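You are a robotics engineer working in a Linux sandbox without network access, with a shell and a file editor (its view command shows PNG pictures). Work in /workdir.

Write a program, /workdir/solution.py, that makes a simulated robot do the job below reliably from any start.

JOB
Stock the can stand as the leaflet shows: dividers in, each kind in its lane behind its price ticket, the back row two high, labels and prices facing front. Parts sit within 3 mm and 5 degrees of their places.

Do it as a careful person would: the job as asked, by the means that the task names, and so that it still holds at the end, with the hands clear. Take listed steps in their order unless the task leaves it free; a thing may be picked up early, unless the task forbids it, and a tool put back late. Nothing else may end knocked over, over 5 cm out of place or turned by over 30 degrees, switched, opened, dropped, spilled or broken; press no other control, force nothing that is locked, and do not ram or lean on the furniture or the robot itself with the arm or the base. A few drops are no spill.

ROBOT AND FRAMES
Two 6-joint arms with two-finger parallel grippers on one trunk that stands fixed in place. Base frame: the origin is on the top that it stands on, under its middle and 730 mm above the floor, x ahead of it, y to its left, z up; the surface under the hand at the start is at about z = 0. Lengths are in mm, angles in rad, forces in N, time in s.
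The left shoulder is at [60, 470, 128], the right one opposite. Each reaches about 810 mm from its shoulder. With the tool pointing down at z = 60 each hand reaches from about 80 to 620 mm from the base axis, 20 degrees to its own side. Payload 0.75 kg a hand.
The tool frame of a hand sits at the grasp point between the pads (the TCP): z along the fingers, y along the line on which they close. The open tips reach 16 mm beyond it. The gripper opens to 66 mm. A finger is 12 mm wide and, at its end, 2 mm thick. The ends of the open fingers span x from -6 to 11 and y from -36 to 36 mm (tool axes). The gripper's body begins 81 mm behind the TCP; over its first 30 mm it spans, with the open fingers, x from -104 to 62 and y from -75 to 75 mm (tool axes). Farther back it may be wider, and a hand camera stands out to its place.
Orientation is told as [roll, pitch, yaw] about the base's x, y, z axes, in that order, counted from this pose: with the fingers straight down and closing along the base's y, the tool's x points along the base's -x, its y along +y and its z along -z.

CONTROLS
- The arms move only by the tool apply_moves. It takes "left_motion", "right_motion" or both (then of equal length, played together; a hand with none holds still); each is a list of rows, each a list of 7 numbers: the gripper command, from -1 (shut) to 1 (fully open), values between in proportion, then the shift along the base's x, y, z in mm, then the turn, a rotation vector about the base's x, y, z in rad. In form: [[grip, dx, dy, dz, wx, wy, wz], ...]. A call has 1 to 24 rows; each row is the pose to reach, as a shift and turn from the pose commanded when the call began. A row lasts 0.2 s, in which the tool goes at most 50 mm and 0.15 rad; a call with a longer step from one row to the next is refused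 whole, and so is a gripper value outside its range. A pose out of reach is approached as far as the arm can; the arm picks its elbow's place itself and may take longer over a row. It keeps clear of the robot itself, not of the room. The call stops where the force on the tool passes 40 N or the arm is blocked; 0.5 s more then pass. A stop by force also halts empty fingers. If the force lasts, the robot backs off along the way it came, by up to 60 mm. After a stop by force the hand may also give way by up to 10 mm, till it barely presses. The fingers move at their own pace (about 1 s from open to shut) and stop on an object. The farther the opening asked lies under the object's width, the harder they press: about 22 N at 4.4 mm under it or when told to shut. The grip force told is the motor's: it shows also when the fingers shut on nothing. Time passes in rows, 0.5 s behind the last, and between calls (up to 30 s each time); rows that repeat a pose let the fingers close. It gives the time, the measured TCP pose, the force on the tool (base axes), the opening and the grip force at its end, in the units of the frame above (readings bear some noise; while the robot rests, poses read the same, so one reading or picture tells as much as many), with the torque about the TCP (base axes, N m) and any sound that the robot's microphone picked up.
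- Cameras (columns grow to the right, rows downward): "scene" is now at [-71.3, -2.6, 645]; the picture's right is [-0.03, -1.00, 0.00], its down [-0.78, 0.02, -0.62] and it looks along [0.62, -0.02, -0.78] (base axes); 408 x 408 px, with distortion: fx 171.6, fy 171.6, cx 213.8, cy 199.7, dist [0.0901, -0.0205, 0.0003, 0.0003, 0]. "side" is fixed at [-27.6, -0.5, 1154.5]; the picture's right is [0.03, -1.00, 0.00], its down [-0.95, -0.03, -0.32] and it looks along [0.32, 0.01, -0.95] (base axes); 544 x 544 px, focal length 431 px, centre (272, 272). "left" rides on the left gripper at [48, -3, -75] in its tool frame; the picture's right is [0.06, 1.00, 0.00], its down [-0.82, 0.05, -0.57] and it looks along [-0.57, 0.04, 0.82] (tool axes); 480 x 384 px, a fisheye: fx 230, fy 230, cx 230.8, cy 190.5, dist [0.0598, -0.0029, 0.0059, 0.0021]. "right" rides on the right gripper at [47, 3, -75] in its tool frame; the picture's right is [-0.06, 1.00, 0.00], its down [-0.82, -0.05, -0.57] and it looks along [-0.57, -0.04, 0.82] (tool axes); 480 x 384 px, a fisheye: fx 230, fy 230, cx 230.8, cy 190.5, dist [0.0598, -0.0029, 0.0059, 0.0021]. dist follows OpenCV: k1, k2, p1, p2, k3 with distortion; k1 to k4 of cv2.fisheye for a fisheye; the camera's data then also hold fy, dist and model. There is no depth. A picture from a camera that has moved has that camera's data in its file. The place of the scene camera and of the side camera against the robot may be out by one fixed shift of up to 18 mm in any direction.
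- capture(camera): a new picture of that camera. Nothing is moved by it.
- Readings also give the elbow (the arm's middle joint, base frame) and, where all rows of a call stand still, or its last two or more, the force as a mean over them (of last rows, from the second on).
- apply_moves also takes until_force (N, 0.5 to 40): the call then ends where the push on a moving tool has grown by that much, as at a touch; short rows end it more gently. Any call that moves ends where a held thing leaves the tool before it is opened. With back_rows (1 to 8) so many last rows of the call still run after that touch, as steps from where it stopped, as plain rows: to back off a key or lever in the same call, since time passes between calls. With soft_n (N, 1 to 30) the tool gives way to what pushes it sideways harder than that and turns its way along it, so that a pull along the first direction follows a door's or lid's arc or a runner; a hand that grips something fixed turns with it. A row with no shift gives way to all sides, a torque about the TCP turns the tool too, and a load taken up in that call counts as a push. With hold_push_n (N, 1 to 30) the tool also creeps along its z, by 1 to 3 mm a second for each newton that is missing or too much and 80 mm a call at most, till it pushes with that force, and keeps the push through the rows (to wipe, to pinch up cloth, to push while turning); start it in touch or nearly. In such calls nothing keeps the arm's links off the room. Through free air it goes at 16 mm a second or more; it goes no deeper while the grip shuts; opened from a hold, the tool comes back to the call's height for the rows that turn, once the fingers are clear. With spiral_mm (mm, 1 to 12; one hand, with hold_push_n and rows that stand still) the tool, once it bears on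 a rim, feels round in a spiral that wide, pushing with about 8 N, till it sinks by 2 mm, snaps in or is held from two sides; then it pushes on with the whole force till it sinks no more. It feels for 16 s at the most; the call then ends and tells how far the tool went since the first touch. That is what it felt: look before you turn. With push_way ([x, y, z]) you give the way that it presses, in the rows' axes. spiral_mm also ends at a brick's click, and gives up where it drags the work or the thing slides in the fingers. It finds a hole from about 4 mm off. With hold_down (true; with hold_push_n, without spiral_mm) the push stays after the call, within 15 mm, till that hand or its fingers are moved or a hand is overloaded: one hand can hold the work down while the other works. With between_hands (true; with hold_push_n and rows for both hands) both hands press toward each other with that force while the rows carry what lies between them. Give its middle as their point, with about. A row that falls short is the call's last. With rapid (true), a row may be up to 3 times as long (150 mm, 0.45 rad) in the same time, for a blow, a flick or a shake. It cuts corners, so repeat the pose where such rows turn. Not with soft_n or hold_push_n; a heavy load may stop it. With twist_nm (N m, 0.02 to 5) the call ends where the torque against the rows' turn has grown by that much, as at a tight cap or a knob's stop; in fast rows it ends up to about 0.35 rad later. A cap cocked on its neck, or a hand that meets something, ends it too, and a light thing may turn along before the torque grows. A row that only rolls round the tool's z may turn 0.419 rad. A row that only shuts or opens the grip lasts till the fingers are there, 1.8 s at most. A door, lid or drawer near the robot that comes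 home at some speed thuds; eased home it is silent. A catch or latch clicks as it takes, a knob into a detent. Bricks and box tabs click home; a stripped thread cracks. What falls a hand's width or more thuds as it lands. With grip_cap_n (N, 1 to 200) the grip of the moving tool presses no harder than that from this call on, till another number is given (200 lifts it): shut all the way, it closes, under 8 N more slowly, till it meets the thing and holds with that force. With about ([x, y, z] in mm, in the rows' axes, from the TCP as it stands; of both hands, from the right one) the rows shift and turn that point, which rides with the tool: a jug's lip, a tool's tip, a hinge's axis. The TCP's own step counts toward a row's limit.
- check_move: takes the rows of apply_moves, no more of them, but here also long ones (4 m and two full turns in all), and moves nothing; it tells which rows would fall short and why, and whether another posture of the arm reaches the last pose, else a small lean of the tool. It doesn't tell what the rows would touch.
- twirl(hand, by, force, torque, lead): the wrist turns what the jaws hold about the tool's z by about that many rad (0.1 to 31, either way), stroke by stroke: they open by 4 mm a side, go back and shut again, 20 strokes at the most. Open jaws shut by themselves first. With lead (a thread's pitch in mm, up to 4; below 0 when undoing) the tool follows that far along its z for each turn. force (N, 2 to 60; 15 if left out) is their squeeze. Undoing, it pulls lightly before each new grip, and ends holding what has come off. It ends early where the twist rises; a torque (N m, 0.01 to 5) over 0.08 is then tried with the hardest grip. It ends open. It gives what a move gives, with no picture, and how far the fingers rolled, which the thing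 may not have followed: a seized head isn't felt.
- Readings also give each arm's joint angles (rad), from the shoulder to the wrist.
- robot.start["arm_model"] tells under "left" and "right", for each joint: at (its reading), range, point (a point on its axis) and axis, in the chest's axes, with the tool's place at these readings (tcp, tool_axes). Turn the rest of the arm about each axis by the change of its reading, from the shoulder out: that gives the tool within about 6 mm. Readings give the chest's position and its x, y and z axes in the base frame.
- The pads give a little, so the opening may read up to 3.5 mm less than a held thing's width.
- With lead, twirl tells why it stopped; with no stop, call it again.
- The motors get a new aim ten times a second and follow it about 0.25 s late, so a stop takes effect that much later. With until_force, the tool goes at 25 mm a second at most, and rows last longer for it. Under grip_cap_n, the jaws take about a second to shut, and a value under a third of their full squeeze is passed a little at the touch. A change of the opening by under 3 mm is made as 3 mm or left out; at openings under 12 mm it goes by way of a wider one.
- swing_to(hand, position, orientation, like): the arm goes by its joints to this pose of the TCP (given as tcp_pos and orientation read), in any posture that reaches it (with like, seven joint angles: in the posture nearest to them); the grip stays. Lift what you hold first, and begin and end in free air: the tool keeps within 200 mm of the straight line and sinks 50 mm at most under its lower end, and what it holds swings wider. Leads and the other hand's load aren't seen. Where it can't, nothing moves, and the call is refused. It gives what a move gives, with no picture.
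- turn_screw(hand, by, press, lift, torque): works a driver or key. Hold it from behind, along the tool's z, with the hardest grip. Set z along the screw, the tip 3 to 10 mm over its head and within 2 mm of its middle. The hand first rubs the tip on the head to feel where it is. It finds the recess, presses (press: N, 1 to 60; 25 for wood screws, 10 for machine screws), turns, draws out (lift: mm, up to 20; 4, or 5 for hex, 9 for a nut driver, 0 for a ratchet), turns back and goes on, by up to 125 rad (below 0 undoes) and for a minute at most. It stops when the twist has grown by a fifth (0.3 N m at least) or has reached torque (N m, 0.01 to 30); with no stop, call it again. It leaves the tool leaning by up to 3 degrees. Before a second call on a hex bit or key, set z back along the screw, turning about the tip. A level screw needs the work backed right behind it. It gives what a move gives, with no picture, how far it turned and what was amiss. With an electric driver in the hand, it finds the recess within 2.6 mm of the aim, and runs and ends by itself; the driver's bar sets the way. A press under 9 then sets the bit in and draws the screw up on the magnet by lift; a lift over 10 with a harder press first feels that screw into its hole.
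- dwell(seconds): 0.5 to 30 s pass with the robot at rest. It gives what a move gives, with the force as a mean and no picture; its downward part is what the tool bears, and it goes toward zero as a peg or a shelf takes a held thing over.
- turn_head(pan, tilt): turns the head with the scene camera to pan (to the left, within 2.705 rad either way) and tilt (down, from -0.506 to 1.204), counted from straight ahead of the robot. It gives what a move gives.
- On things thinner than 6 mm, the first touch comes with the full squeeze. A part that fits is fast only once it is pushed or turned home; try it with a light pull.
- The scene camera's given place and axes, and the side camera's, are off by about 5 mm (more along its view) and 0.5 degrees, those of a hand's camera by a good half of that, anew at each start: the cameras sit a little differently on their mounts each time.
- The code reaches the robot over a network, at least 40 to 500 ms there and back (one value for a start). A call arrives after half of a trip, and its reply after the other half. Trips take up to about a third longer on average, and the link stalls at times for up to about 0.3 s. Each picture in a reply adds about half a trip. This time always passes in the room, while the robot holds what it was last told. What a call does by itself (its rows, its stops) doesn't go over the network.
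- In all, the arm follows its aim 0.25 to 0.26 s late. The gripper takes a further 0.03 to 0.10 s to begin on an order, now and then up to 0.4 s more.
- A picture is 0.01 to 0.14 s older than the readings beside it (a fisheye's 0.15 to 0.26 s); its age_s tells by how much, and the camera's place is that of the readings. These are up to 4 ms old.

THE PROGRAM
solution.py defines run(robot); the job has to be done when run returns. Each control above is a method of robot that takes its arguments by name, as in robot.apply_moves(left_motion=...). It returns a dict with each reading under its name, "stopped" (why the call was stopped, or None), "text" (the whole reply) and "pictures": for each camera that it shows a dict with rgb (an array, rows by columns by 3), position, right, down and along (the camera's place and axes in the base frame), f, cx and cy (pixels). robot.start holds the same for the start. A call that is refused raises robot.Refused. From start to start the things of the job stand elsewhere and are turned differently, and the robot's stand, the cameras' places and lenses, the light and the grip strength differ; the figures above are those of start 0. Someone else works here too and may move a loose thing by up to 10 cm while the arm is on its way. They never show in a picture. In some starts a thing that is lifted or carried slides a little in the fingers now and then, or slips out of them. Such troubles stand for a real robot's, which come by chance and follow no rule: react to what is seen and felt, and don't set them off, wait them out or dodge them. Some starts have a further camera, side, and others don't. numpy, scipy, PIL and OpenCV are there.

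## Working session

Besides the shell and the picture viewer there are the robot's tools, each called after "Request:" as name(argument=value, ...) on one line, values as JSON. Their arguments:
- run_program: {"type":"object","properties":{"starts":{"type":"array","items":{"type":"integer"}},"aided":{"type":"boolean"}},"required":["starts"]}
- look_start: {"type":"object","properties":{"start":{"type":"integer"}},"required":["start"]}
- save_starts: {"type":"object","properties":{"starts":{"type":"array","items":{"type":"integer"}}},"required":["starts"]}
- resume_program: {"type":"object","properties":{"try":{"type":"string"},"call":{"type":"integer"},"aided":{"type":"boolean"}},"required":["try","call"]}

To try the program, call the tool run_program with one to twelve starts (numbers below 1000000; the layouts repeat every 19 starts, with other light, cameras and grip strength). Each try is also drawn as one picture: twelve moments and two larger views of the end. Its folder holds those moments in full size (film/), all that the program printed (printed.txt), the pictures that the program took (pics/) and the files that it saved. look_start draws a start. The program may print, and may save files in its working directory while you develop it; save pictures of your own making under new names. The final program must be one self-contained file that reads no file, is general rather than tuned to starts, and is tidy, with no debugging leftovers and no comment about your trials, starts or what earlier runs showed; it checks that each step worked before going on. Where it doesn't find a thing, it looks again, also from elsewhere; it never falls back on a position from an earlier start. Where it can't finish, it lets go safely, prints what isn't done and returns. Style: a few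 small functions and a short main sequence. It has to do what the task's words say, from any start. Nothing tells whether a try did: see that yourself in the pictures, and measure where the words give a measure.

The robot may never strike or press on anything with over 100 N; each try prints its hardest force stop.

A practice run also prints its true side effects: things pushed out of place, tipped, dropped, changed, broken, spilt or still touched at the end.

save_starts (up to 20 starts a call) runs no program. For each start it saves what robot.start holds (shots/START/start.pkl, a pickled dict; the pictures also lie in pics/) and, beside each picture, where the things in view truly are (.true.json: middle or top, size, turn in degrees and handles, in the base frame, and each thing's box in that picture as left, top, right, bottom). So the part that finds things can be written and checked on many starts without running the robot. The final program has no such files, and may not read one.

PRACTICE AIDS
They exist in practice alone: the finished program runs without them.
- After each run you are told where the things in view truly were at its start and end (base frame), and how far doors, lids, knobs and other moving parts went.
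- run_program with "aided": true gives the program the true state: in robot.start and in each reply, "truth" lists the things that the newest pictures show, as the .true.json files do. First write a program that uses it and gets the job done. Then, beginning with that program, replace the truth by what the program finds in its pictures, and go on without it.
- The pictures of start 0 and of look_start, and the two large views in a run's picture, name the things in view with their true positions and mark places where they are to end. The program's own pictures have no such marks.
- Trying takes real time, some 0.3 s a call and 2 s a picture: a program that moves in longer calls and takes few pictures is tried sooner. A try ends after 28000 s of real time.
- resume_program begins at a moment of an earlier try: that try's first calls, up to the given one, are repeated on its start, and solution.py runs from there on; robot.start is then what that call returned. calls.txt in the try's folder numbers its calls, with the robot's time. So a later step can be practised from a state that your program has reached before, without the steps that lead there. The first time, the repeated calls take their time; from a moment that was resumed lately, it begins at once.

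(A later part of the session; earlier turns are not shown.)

```bash
cd /workdir && cat build.sh && wc -l src/*.py && cat src/10_geometry.py src/20_shapes.py src/30_vision.py src/35_finding.py
```

```text
#!/bin/bash
# build.sh [dev main files]: no argument = final program
cd /workdir; cat src/*.py > core.py
if [ $# = 0 ]; then cp core.py solution.py; else cat core.py dev/tail.py "$@" > solution.py; fi
python3 -c "import ast;ast.parse(open('/workdir/solution.py').read())" && python3 -c "import core"
  125 src/10_geometry.py
  221 src/20_shapes.py
  163 src/30_vision.py
  129 src/35_finding.py
   40 src/36_inks.py
   54 src/37_labels.py
  214 src/40_arm.py
  113 src/50_scene.py
  203 src/60_planning.py
  290 src/70_skills.py
  122 src/80_job.py
 1674 total
"""Stocks the can stand: dividers, price tickets, back row, front row, top row.

All places are given in the stand's frame: the origin is on the table under the middle of the
stand's front, x points to its back, y to the robot's left, z up. A part's frame has its origin
in the middle of its foot and lies parallel to the stand's when the part is in its place.
"""
import collections
import functools
import itertools

import cv2
import numpy as np
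from scipy.linalg import block_diag
from scipy.spatial import ConvexHull
from scipy.spatial.transform import Rotation

DEG = np.pi / 180


# ---------------------------------------------------------------- poses

def pose(shift=(0, 0, 0), turn=(0, 0, 0)):
    """A 4 x 4 pose from a shift and a rotation vector."""
    T = np.eye(4)
    T[:3, :3] = cv2.Rodrigues(np.array(turn, float))[0]
    T[:3, 3] = shift
    return T


def flat(x, y, z=0.0, yaw=0.0):
    return pose((x, y, z), (0, 0, yaw))


def frame(origin, axes):
    """The pose with this origin and these (rounded) axes."""
    u, _, v = np.linalg.svd(np.array(axes, float).T)
    T = pose(origin)
    T[:3, :3] = u @ v
    return T


def inv(T):
    back = np.eye(4)
    back[:3, :3] = T[:3, :3].T
    back[:3, 3] = -T[:3, :3].T @ T[:3, 3]
    return back


def carry(T, points):
    return np.asarray(points, float) @ T[:3, :3].T + T[:3, 3]


def six(T):
    """A pose as shift and rotation vector."""
    return np.concatenate([T[:3, 3], Rotation.from_matrix(T[:3, :3]).as_rotvec()])


def gap(A, B):
    """The shift and turn that lead from pose A to pose B, in the outer frame's axes."""
    return np.concatenate([B[:3, 3] - A[:3, 3], six(B @ inv(A))[3:]])


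def moved(T, step):
    """Pose T shifted, and turned about its own origin, in the outer frame's axes."""
    step = np.concatenate([step, np.zeros(6 - len(step))])
    return pose(T[:3, 3] + step[:3], step[3:]) @ pose(-T[:3, 3]) @ T


def yaw_of(T):
    return np.arctan2(T[1, 0] - T[0, 1], T[0, 0] + T[1, 1])


def wrap(angle):
    return (angle + np.pi) % (2 * np.pi) - np.pi


def doubt(shift, turn, about=np.eye(4)):
    """Covariance of a pose from deviations (mm, degrees) along the axes of the frame 'about'."""
    R = about[:3, :3]
    lever = np.block([[R, np.cross(about[:3, 3], R.T).T], [np.zeros((3, 3)), R]])
    sigma = np.concatenate([np.broadcast_to(shift, 3), np.broadcast_to(turn, 3) * DEG])
    return lever @ np.diag(sigma ** 2) @ lever.T


DOWN = np.diag([-1.0, 1.0, -1.0, 1.0])


def hand_pose(point, heading, tilt):
    """Fingertips at a point, pointing down and tilted toward the heading; they close across it."""
    return flat(*point, heading) @ pose(turn=(0, -tilt, 0)) @ DOWN


def heading_of(tips):
    return np.arctan2(tips[1, 1], tips[0, 1]) - np.pi / 2


def lean_of(T):
    """The angle between a pose's z axis and the vertical."""
    return np.arccos(min(1.0, abs(T[2, 2])))


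def toppled(T):
    return T[2, 2] < 0.9


def apart(A, B):
    """The distance between two poses, seen from above."""
    return np.linalg.norm(A[:2, 3] - B[:2, 3])


def raised(T, height):
    return moved(T, (0, 0, height))


def drawn_up(tips, height):
    """The hand raised in the plane of its fingers, so that they pass the sides of what is between them."""
    way = (0, 0, 1) - tips[2, 1] * tips[:3, 1]
    return moved(tips, way / way[2] * height)


def between(A, B, pace):
    """Poses on the straight way from A to B, about 'pace' mm apart."""
    step = gap(A, B)
    count = int(max(np.linalg.norm(step[:3]) / pace, np.linalg.norm(step[3:]) / 0.12)) + 1
    return [moved(A, step * (i + 1) / count) for i in range(count)]

# ---------------------------------------------------------------- shapes of the things

PITCH, LIP_BACK, RAIL_FRONT, RAIL_BACK, WALL_FRONT, WALL_BACK = 68.2, 20.3, 82.4, 100.3, 162.6, 174.9
LIP_TOP, FRONT_FLOOR, RAIL_TOP, BACK_FLOOR, WALL_TOP = 27.1, 17.4, 60.6, 52.9, 100.1
INNER, OUTER, TICKET_SLOT = 132.7, 142.0, 10.2
CAN_RADIUS, CAN_HEIGHT, CAN_FOOT, TICKET_HEIGHT = 26.5, 88.0, 4.0, 40.0
LABEL_RADIUS, LABEL_LOW, LABEL_HIGH = 26.1, 4.1, 83.6
TURNS = np.arange(-180, 180) * DEG
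DIVIDER_SIDE = [(-70, 0), (70, 0), (70, 90), (24.5, 90), (-70, 40)]


class Shape:
    """Convex solids, and sample points on the edges that a camera sees of them."""

    def __init__(self, name=""):
        self.name, self.solids, self.lifted, self.plain, self.vivid = name, [], self, False, False
        self.samples, self.shell, self.core = np.zeros((0, 3, 3)), np.zeros((0, 3)), np.zeros((0, 3))

    def solid(self, corners, step=9.0):
        hull = ConvexHull(np.array(corners, float))
        self.solids.append(np.unique(hull.equations.round(6), axis=0))
        for i, j in {tuple(sorted(pair)) for face in hull.simplices for pair in itertools.combinations(face, 2)}:
            a, b = hull.points[[i, j]]
            self.shell = np.concatenate([self.shell, np.linspace(a, b, int(np.linalg.norm(b - a) / step) + 2)])
        self.shell = self.shell[np.unique((self.shell / 3).round(), axis=0, return_index=True)[1]]
        self.middle = (self.shell.min(0) + self.shell.max(0)) / 2
        self.radius = np.linalg.norm(self.shell - self.middle, axis=1).max()

    def prism(self, side, y0, y1):
        self.solid([(x, y, z) for x, z in side for y in (y0, y1)])

    def box(self, x0, x1, y0, y1, top):
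        self.prism([(x0, 0), (x1, 0), (x1, top), (x0, top)], y0, y1)

    def line(self, *corners, dark=(0, 0, 0), step=4.0, weight=1):
        """Adds edges; 'dark' points to their darker side where that is known."""
        for a, b in itertools.pairwise(np.array(corners, float)):
            length = np.linalg.norm(b - a)
            shares = np.linspace(0, 1, max(1, int(length / step)) + 2)[1:-1]
            rows = [(a + share * (b - a), (b - a) / length * step * weight, dark) for share in shares]
            self.samples = np.concatenate([self.samples, rows])

    def edges(self, eye):
        """The samples (point, step along the edge, darker side) in view; a plain shape shows only its outline."""
        points = self.samples[:, 0]
        return self.samples[~self.hides(eye, points + self.plain * (points - eye), -0.1 if self.plain else -0.3)]

    def skin(self, eye):
        """Points at which the shape shows its colour."""
        return self.core

    def distance(self, points):
        """About how far the points lie outside the shape; negative within it."""
        return np.min([(planes[:, :3] @ points.T + planes[:, 3:]).max(0) for planes in self.solids], 0)

    def hides(self, eye, points, grow):
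        """Which points lie behind or within the shape, grown by some mm, as seen from the eye."""
        hit, rays, to_middle = np.zeros(len(points), bool), points - eye, self.middle - eye
        share = np.clip(rays @ to_middle / (rays ** 2).sum(1), 0, 1)
        near = ((share[:, None] * rays - to_middle) ** 2).sum(1) < (self.radius + 3) ** 2
        for planes in self.solids if near.any() else []:
            rate = planes[:, :3] @ rays[near].T
            rate[np.abs(rate) < 1e-9] = 1e-9
            reach = (grow - planes[:, 3] - planes[:, :3] @ eye)[:, None] / rate
            enter = np.where(rate < 0, reach, 0).max(0, initial=0)
            hit[near] |= enter < np.where(rate > 0, reach, 1).min(0, initial=1)
        return hit


class CanShape(Shape):
    """A can: its outline depends on where it is seen from, and its label's ends are told by their vivid side."""

    def __init__(self):
        super().__init__("can")
        self.solid(np.concatenate([self.ring(TURNS[::24], z, CAN_RADIUS)[:, 0] for z in (0, CAN_HEIGHT)]), 30.0)
        self.heart, self.girth, self.vivid = (0, 0, 55), 27.0, True

    @staticmethod
    def ring(angles, z, radius=LABEL_RADIUS, label=0):
        c, s, z, o = np.broadcast_arrays(np.cos(angles), np.sin(angles), z, 0.0)
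        return np.array([radius * c, radius * s, z, -2 * s, 2 * c, o, o, o, o + label]).T.reshape(-1, 3, 3)

    def skin(self, eye):
        half = np.arccos(min(1.0, 1.5 * CAN_RADIUS / np.hypot(eye[0], eye[1])))
        turns = np.arctan2(eye[1], eye[0]) + np.arange(-half, half, 0.15)
        return np.concatenate([self.ring(turns, z)[:, 0] for z in (40, 59, 63, 79)])

    def edges(self, eye):
        facing = np.arctan2(eye[1], eye[0])
        half = np.arccos(min(1.0, CAN_RADIUS / np.hypot(eye[0], eye[1])))
        turns = np.linspace(-np.pi, np.pi, 80, endpoint=False)
        front = np.abs(turns) < half - 0.15
        parts = [self.ring(facing + turns[front], z, label=side) for z, side in ((LABEL_LOW, 1), (LABEL_HIGH, -1))]
        rim = np.abs(turns) > half if eye[2] > CAN_HEIGHT else front
        parts.append(self.ring(facing + turns[rim], CAN_HEIGHT - 0.5, CAN_RADIUS))
        parts.append(self.ring(facing + turns[(np.abs(turns) > half) & (eye[2] < 0)], 0.5, CAN_RADIUS - 1))
        for side in (-half, half) if half > 0.3 else ():
            parts.append(self.ring(facing + side, np.arange(7, 80, 3.0)))
            parts[-1][:, 1] = (0, 0, 3)
        return np.concatenate(parts)


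def stand_shape():
    shape = Shape()
    shape.box(0, LIP_BACK, -INNER, INNER, LIP_TOP)
    shape.box(WALL_FRONT, WALL_BACK, -INNER, INNER, WALL_TOP)
    for x, z in (0, 0), (0, LIP_TOP), (LIP_BACK, LIP_TOP), (WALL_FRONT, WALL_TOP), (WALL_BACK, WALL_TOP):
        shape.line((x, -INNER, z), (x, INNER, z))
    front = [(LIP_BACK, FRONT_FLOOR), (RAIL_FRONT, FRONT_FLOOR), (RAIL_FRONT, RAIL_TOP), (RAIL_BACK, RAIL_TOP)]
    back = [(RAIL_BACK, BACK_FLOOR), (WALL_FRONT, BACK_FLOOR)]
    for lane in range(4):
        middle = (1.5 - lane) * PITCH
        right, left = middle - PITCH / 2 + 3.35, middle + PITCH / 2 - 3.35
        for (x0, top), (x1, _) in front[:2], front[2:], back:
            shape.box(x0, x1, right, left, top)
        for x, z in front[1:] + back[1:]:
            shape.line((x, right, z), (x, left, z))
        for y, slot in (right, -int(lane < 3)), (left, int(lane > 0)):
            for steps in front, back:
                shape.line(*[(x, y, z) for x, z in steps], dark=(0, slot, 0))
        for side in -1, 1:
            x, y = TICKET_SLOT + 1.8 * side, middle + 25.9 * side
            shape.line((x, middle - 25.9, LIP_TOP), (x, middle + 25.9, LIP_TOP), dark=(-side, 0, 0))
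            shape.line((TICKET_SLOT - 2, y, LIP_TOP), (TICKET_SLOT + 2, y, LIP_TOP), dark=(0, -side, 0))
    wall = [(0.3, 0), (WALL_BACK, 0), (WALL_BACK, WALL_TOP), (129.5, WALL_TOP), (0.3, 45.6)]
    inside = [(WALL_FRONT, BACK_FLOOR), (WALL_FRONT, WALL_TOP)] + wall[3:] + [(0.3, LIP_TOP)]
    for side in -1, 1:
        shape.prism(wall, side * INNER, side * OUTER)
        shape.line(*[(x, side * OUTER, z) for x, z in wall + wall[:1]])
        shape.line(*[(x, side * INNER, z) for x, z in inside])
    return shape


def divider_shape():
    shape = Shape("divider")
    shape.prism(DIVIDER_SIDE, -3, 3)
    shape.core = np.array([(x, 0, z) for x in range(-60, 61, 12) for z in range(30, min(86, 71 + x // 2), 10)], float)
    shape.heart, shape.girth = (0, 0, 60), 4.0
    for y in -3, 3:
        shape.line(*[(x, y, z) for x, z in [(45, 0)] + DIVIDER_SIDE[1:] + [(-70, 0), (-45, 0)]], step=2.5)
    for x, z in DIVIDER_SIDE[0], DIVIDER_SIDE[2]:
        shape.line((x, -2, z), (x, 2, z), step=1.0, weight=4)
    return shape


def ticket_shape(hidden=13):
    """A ticket whose foot is hidden in a slot; 'lifted' is the same without that."""
    shape = Shape("ticket")
    shape.box(-1.5, 1.5, -25, 25, TICKET_HEIGHT)
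    shape.core = np.array([(0, y, z) for y in range(-22, 23, 4) for z in range(18, 39, 5)], float)
    shape.heart, shape.girth = (0, 0, 30), 6.0
    for x in -1.5, 1.5:
        shape.line((x, -25, hidden), (x, -25, TICKET_HEIGHT), (x, 25, TICKET_HEIGHT), (x, 25, hidden), step=2.0)
    for y, z in itertools.product((-25, 25), [TICKET_HEIGHT] if hidden else [0, TICKET_HEIGHT]):
        shape.line((-1, y, z), (1, y, z), step=0.6, weight=5 if hidden else 12)
    if hidden:
        shape.lifted, shape.plain = ticket_shape(0), True
    return shape


@functools.cache
def finger_shape(opening):
    """Both fingers in the fingertips' frame: z along them, y as they close, x toward the camera."""
    shape = Shape()
    wedge = [(x, y, 0) for x in (-4.8, 4.8) for y in (0, 2.3)]
    wedge += [(x, y, z) for x, z, outer in ((15.5, -53, 25), (9, -69, 30), (-30, -69, 30)) for y in (6.7, outer)]
    root = [(15, -53), (23, -59), (25, -67), (21, -77), (17, -100), (-31, -100), (-31, -69)]
    for side in -1, 1:
        put = np.diag([1.0, side, 1.0, 1.0]) @ pose((0, opening / 2, 0))
        shape.solid(carry(put, wedge))
        shape.solid(carry(put, [(x, y, z) for x, z in root for y in (6.5, 33)]))
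        shape.line(*carry(put, [(-30, 6.9, -68.7), (-4.8, -0.1, 0), (4.8, -0.1, 0)]), step=1.5)
        shape.line(*carry(put, [(4.8, 2.3, 0), (12.9, 19.25, -39.75)]), step=1.5)
    shape.edges = lambda eye: shape.samples
    return shape


def body_shape():
    """The gripper's body and its camera, in the fingertips' frame."""
    shape = Shape()
    for xs, ys, zs in ((-107, 59), (-75, 75), (-96, -130)), ((30, 60), (-24, 24), (-83, -130)):
        shape.solid(list(itertools.product(xs, ys, zs)), 25.0)
    return shape


def hand_points(opening):
    return np.concatenate([finger_shape(opening).shell, BODY.shell])


def bounds_shape():
    """Room that the hands keep out of: the leaflets behind the work and the neighbouring job on its left."""
    shape = Shape()
    for foot, y0, y1 in (198, -200, 200), (222, 270, 800):
        shape.solid([(foot + x, y, z) for x, z in ((0, 0), (210, 420), (210, 0)) for y in (y0, y1)], 500.0)
    shape.solid([(x, y, z) for x in (-80, 180) for y, z in ((540, 0), (540, 145), (620, 215), (800, 215), (800, 0))], 500.0)
    return shape


def holder_shape(length, width, height, wall=None):
    """A rack or, with walls of that thickness, a tray."""
    shape, x, y = Shape(), length / 2, width / 2
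    shape.box(-x, x, -y, y, wall or height)
    for side in (-1, 1) if wall else ():
        shape.box(side * (x - wall), side * x, -y, y, height)
        shape.box(-x, x, side * (y - wall), side * y, height)
    return shape


def leaning(slope):
    """The pose of a can on its side whose middle is over the origin and whose lower end is on the table."""
    height = CAN_HEIGHT / 2 * abs(np.sin(slope)) + CAN_RADIUS * np.cos(slope)
    return pose((0, 0, height), (0, 90 * DEG - slope, 0)) @ pose((0, 0, -CAN_HEIGHT / 2))
< truncated lines 357-378 >
...f.rgb / white), (0, 0), 0.7)
        self.hsv = cv2.split(cv2.cvtColor(smooth / 255, cv2.COLOR_RGB2HSV))
        log = np.log(smooth + 40)
        red, green, blue = log.transpose(2, 0, 1)
        self.tones = np.dstack([log.mean(2), 0.7 * (red - green), 0.7 * (blue - (red + green) / 2)])
        self.in_hand, self.around, self.edge_maps = [], [], {}

    def pixels(self, T, points):
        """Where points of the frame T show."""
        local = (inv(self.pose) @ T).astype(np.float32)
        x, y, z = local[:3, :3] @ np.float32(points).reshape(-1, 3).T + local[:3, 3:]
        off, k = np.sqrt(x * x + y * y) + 1e-6, self.dist.tolist()
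        t = np.arctan2(off, z) if self.fisheye else np.minimum(off / np.maximum(z, 1e-3), 1.9)
        tt = t * t
        bent = t / off * (1 + tt * (k[0] + tt * (k[1] + self.fisheye * tt * (k[2] + tt * k[3]))))
        return (np.stack([x * bent, y * bent], -1) * self.focal + self.centre).reshape(*np.shape(points)[:-1], 2)

    def inside(self, uv):
        framed = np.all((uv > 4) & (uv < np.array(self.rgb.shape[1::-1]) - 5), -1)
        return framed & (np.linalg.norm(uv - self.centre, axis=-1) < (250 if self.fisheye else 999))

    def eye(self, T):
        return (inv(T) @ self.pose)[:3, 3]

    def shows(self, T, points, but=None):
        """Which points of the frame T are in the picture and not hidden by anything known."""
        seen = self.inside(self.pixels(T, points))
        blocks = self.around + [(key, shape, self.pose @ P, grow) for key, shape, P, grow in self.in_hand]
        for key, shape, P, grow in blocks:
            if key is not but:
                seen[seen] = ~shape.hides(self.eye(P), carry(inv(P) @ T, points[seen]), grow)
        return seen

    def edge_map(self, blur):
        """Strength of the edges across each of eight directions, less its local level."""
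        if blur not in self.edge_maps:
            gx, gy = (cv2.Sobel(self.tones, cv2.CV_32F, i, 1 - i, scale=1 / 8) for i in (1, 0))
            maps = []
            for c, s in [(float(np.cos(a)), float(np.sin(a))) for a in np.arange(8) * np.pi / 8]:
                across, along = ((gx * c + gy * s) ** 2).sum(2), ((gy * c - gx * s) ** 2).sum(2)
                strength = np.maximum(across - 2 * along, 0) / (across + 0.03 ** 2)
                maps.append(cv2.GaussianBlur(strength, (0, 0), blur) - cv2.GaussianBlur(strength, (0, 0), 3 * blur + 1))
            self.edge_maps[blur] = np.array(maps)
        return self.edge_maps[blur]


def sample(image, uv):
    uv = uv.astype(np.float32)
    return cv2.remap(image, uv[..., 0], uv[..., 1], cv2.INTER_LINEAR, borderMode=cv2.BORDER_REPLICATE)


def outline(view, shape, T, but):
    """The shape's visible edge samples: points, pixels, unit normals, darker side, weight."""
    samples = shape.edges(view.eye(T))
    points, along, dark = samples[view.shows(T, samples[:, 0], but)].transpose(1, 0, 2)
    uv = view.pixels(T, points)
    tangent = (view.pixels(T, points + 0.1 * along) - uv) * 10
    length = np.linalg.norm(tangent, axis=1) + 1e-9
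    normal = tangent[:, ::-1] * (-1, 1) / length[:, None]
    darker = np.sign(((view.pixels(T, points + dark) - uv) * normal).sum(1).round(3))
    return points, uv, normal, darker, np.minimum(length / 4, 1)


def edge_peaks(view, uv, normal, darker, reach, vivid):
    """Offsets, strengths and darker sides of the picture's edges along each normal."""
    steps = np.arange(-reach - 2, reach + 3.0)
    line = uv[:, None] + steps[:, None] * normal[:, None]
    profile = sum(sample(view.tones, line + k * normal[:, None, ::-1] * (1, -1)) for k in (-1.5, 0, 1.5)) / 3
    slope = (profile[:, 2:] - profile[:, :-2]) / 2
    depth = np.hypot(profile[..., 1], profile[..., 2]) if vivid else -profile[..., 0]
    signed = np.maximum(darker[:, None] * (depth[:, 2:] - depth[:, :-2]) / 2, 0)
    rise = np.where(darker[:, None] == 0, np.linalg.norm(slope, axis=2), signed)
    a, b, c = rise[:, :-2], rise[:, 1:-1], rise[:, 2:]
    peak = (b > a) & (b >= c)
    offset = steps[2:-2] + peak * 0.5 * (a - c) / np.minimum(a - 2 * b + c, -1e-9)
    return offset, peak * b ** 2 / (b ** 2 + 0.03 ** 2), -np.tanh(slope[:, 1:-1, 0] / 0.15)


class Fit:
    """A shape's pose in a picture, the share of its outline found there, and how firmly that fixes it."""

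    def __init__(self, T, support=0.0, amount=0.0, firmness=np.zeros((6, 6))):
        self.pose, self.support, self.amount, self.firmness = T, support, amount, firmness


def refine(view, shape, start, prior, spread, but, reaches):
    """Draws the shape's outline onto the nearest edges of the picture, weighed against the prior pose.

    Bright things look a little larger than they are; that glow is fitted as a seventh unknown.
    """
    T, pull = start, block_diag(np.linalg.inv(spread), 1 / 0.4 ** 2)
    for reach in reaches:
        points, uv, normal, darker, weight = outline(view, shape, T, but)
        if len(points) < 8:
            return Fit(start)
        offset, strength, glow = edge_peaks(view, uv, normal, darker, reach, shape.vivid)
        flow = np.stack([((view.pixels(T @ pose(e[:3], e[3:]), points) - uv) * normal).sum(1) / e.sum()
                         for e in np.diag([0.2] * 3 + [0.002] * 3)], 1)
        away, step = np.append(six(inv(prior) @ T), -0.15), np.append(np.zeros(6), 0.15)
        for width in np.geomspace(reach / 2, max(reach / 6, 0.6), 6):
            match = strength * np.exp(-0.5 * ((offset - glow * step[6] - (flow @ step[:6])[:, None]) / width) ** 2)
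            found = match.sum(1) + 1e-9
            trust = weight * found / (found + 0.15) / (2 * width) ** 2
            rows = np.column_stack([flow, (match * glow).sum(1) / found])
            normals = rows.T @ (rows * trust[:, None])
            step = np.linalg.solve(normals + pull, rows.T @ (trust * (match * offset).sum(1) / found) - pull @ away)
        T = T @ pose(step[:3], step[3:6])
    firmness = normals[:6, :6] - np.outer(normals[6, :6], normals[6, :6]) / (normals + pull)[6, 6]
    return Fit(T, np.minimum(found, 1) @ weight / weight.sum(), weight.sum(), firmness)


def edge_scores(view, shape, T, steps, but, blur):
    """How well the shape's outline meets edges after each of many small steps (shift, turn) from T."""
    points, _, normal, _, weight = outline(view, shape, T, but)
    if weight.sum() < 4:
        return np.zeros(len(steps))
    some = np.searchsorted(np.cumsum(weight), np.linspace(0.01, 0.99, min(90, len(points))) * weight.sum())
    way = np.round(np.arctan2(normal[some, 1], normal[some, 0]) * 8 / np.pi).astype(int) % 8
    turns = Rotation.from_rotvec(steps[:, 3:]).as_matrix()
    uv = view.pixels(T, points[some] @ turns.transpose(0, 2, 1) + steps[:, None, :3])
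    u, v = np.clip(uv.round().astype(int), 0, np.array(view.rgb.shape[1::-1]) - 1).transpose(2, 0, 1)
    return view.edge_map(blur)[way, v, u].mean(1)


def locate(view, shape, prior, spread, but=None, draws=0):
    """The best fit of a shape near a prior pose; with draws, that many poses of the spread are tried first."""
    starts = [prior]
    if draws:
        steps = np.random.default_rng(0).multivariate_normal(np.zeros(6), spread, draws)
        best = np.argsort(-edge_scores(view, shape, prior, steps, but, 2.0 if view.fisheye else 1.0))[:6]
        starts += [prior @ pose(step[:3], step[3:]) for step in steps[best]]
    reaches = (8, 4, 3) if view.fisheye else (3, 2)
    fits = [refine(view, shape, start, prior, spread, but, reaches) for start in starts]
    return max(fits, key=lambda fit: fit.support - 0.002 * oddness(prior, fit.pose, spread))


def relocate(view, shape, prior, spread, wide, but, good=0.55):
    """Fits a shape near its prior pose; where that is not good, also much farther from it."""
    fit = locate(view, shape, prior, spread, but, draws=600)
    if fit.support < good:
        far = locate(view, shape, prior, wide, but, draws=6000)
        if far.support > max(0.42, fit.support + 0.1):
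            return far
    return fit


def oddness(prior, T, spread):
    away = six(inv(prior) @ T)
    return away @ np.linalg.solve(spread, away)



# ---------------------------------------------------------------- finding the parts

HUES = {"red": (-14, 15, 0.38), "yellow": (38, 60, 0.5), "green": (60, 145, 0.28), "blue": (203, 248, 0.25)}
ACROSS_CELL = np.arange(-9, 10, 3)
HOLDERS = (TRAY, CAN, 1, (166, 83)), (TRAY, CAN, -1, (166, 83)), (DIVIDER_RACK, DIVIDER, 0, (56, 0)), (TICKET_RACK, TICKET, 0, (120, 0))

# How parts rest (the pose over the origin, and the turns to try): in trays and racks, or after a fall.
STANDING = {CAN: [(flat(0, 0, 4), [0.0])]} | dict.fromkeys((DIVIDER, TICKET), [(flat(0, 0, 7), np.arange(-45, 46, 15) * DEG)])
FALLEN = {CAN: [(raised(ON_ITS_SIDE, z), TURNS[:180:15]) for z in (2, 20)]
          + [(raised(leaning(slope * DEG), 2), TURNS[::15]) for slope in (18, 33, 48)]}


def tinted(view, colour):
    """Which pixels of the picture have this colour."""
    hue, saturation, value = view.hsv
    if colour == "white":
        return (saturation < 0.2) & (value > 0.2)
    low, high, least = HUES[colour]
    return ((hue - low) % 360 < high - low) & (saturation > least) & (value > 0.07)


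def tint_counts(view, shape, colour, T, but=None):
    """At how many of its visible points a thing at T shows this colour, and how many are visible."""
    points = shape.skin(view.eye(T))
    u, v = view.pixels(T, points[view.shows(T, points, but)]).round().astype(int).T
    return np.array([tinted(view, colour)[v, u].sum(), len(u)])


def coloured_cells(views, shape, colour, rest):
    """The cells of the table over which the pictures agree in showing this colour."""
    hearts = np.mgrid[-260:380:6, -640:560:6, 0:1].reshape(3, -1).T + (0, 0, carry(rest, shape.heart)[2])
    hearts, yes, no = hearts[BOUNDS.distance(hearts) > 15], 0, 0
    for view in views:
        off = cv2.distanceTransform(np.uint8(~tinted(view, colour)), cv2.DIST_L2, 3)
        distance = np.linalg.norm(hearts - view.pose[:3, 3], axis=1)
        seen = view.shows(np.eye(4), hearts) & (distance < 480)
        near = sample(off, view.pixels(np.eye(4), hearts)[None])[0] * distance / view.focal[0] < shape.girth
        yes, no = yes + (seen & near), no + (seen & ~near)
    return np.unique((hearts[(yes >= 2) & (3 * no <= yes), :2] / 20).round(), axis=0) * 20


def rough_poses(views, shape, colour, rest, yaws):
    """Poses, best first, at which a thing that rests like this meets the edges of the pictures."""
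    turns = [0.0] if len(yaws) == 1 else np.arange(-6, 7, 3) * DEG
    steps = np.array([(x, y, 0, 0, 0, w) for x in ACROSS_CELL for y in ACROSS_CELL for w in turns])
    found = []
    for cell, yaw in itertools.product(coloured_cells(views, shape, colour, rest), yaws):
        T = flat(*cell, 0, yaw) @ pose(-carry(rest, shape.heart) * (1, 1, 0)) @ rest
        own = (steps.reshape(-1, 3) @ T[:3, :3]).reshape(-1, 6)
        scores = np.mean([edge_scores(view, shape, T, own, None, 2.0) for view in nearest(views, T, 3)], 0)
        found.append((scores.max(), moved(T, steps[scores.argmax()])))
    return [T for score, T in sorted(found, key=lambda one: -one[0]) if score > 0.015]


def nearest(views, T, count):
    """The pictures taken nearest to a place from the robot's side of it."""
    return sorted(views, key=lambda view: np.linalg.norm(view.pose[:2, 3] + (110, 0) - T[:2, 3]))[:count]


def judge(views, shape, colour, T, but=None):
    """Fits a thing near T in the pictures: its pose, and how well outline and colour bear it out."""
    upright = pose(turn=six(inv(T))[3:])
    spread = doubt((2.5, 2.5, 1.0), (0.5, 0.5, 0.1 if shape is CAN else 2.5), upright)
    if toppled(T):
        spread = doubt(4.0, (4.0, 4.0, 0.05), pose(shape.middle))
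    fits = [locate(view, shape, T, spread, but, draws=200 * (shape is TICKET)) for view in views]
    firmness = sum(fit.firmness for fit in fits) + np.linalg.inv(spread)
    step = np.linalg.solve(firmness, sum(fit.firmness @ six(inv(T) @ fit.pose) for fit in fits))
    T = T @ pose(step[:3], step[3:])
    fits = [locate(view, shape, T, spread / 9, but) for view in views]
    support = sum(fit.support * fit.amount for fit in fits) / (sum(fit.amount for fit in fits) + 10)
    hits, count = sum(tint_counts(view, shape, colour, T, but) for view in views)
    return support * min(1.0, hits / (count + 5) / 0.45), T


class Part:
    def __init__(self, shape, colour, T):
        self.shape, self.colour, self.pose = shape, colour, T
        self.placed = self.missing = False

    def __str__(self):
        return f"{self.colour} {self.shape.name}"


def overlaps(views, shape, T):
    """Whether a thing at T would lie within something that the pictures are known to show."""
    points = carry(T, shape.shell * 0.8 + 0.2 * np.array(shape.heart))
    return any(other.distance(carry(inv(P), points)).min() < (0 if other is STAND else 5) for _, other, P, _ in views[0].around)


def find_parts(views, wanted, hints):
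    """Up to so many parts of each shape and colour; the surest come first and hide what is behind them."""
    parts, wanted = [], dict(wanted)
    for least, rests in (0.5, STANDING), (0.5, FALLEN), (0.42, {}), (0.36, {}):
        hints = hints + [(shape, colour, T) for (shape, colour), count in wanted.items() if count
                         for rest, yaws in rests.get(shape, [])
                         for T in spaced(rough_poses(views, shape, colour, rest, yaws), 8 + 5 * count)]
        hints = [hint for hint in hints if wanted[hint[:2]] and not overlaps(views, hint[0], hint[2])]
        judged = [(*judge(nearest(views, T, 4), shape, colour, T), shape, colour) for shape, colour, T in hints]
        for score, T, shape, colour in sorted(judged, key=lambda one: -one[0]):
            if score > least and wanted[shape, colour] and not overlaps(views, shape, T):
                parts.append(Part(shape, colour, T))
                parts[-1].score = score
                wanted[shape, colour] -= 1
                for view in views:
                    view.around = view.around + [(parts[-1], shape, T, 1.0)]
    return parts


def find_holders(parts):
    """The trays and racks, told by the parts that stand in them in rows of the right extent."""
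    holders = []
    for holder, shape, side, extent in HOLDERS:
        spots = [part.pose[:2, 3] for part in parts if part.shape is shape and side * part.pose[1, 3] >= 0]
        middle, size, angle = cv2.minAreaRect(np.float32(spots).reshape(-1, 2))
        if np.abs(np.sort(size)[::-1] - extent).max() < 12:
            holders.append((holder, flat(*middle, 0, (angle + 90 * (size[1] > size[0])) * DEG)))
    return holders


def spaced(poses, count):
    """The first poses of a list that lie apart from each other."""
    kept = []
    for T in poses:
        if len(kept) < count and all(np.linalg.norm(T[:3, 3] - U[:3, 3]) > 9 for U in kept):
            kept.append(T)
    return kept
```

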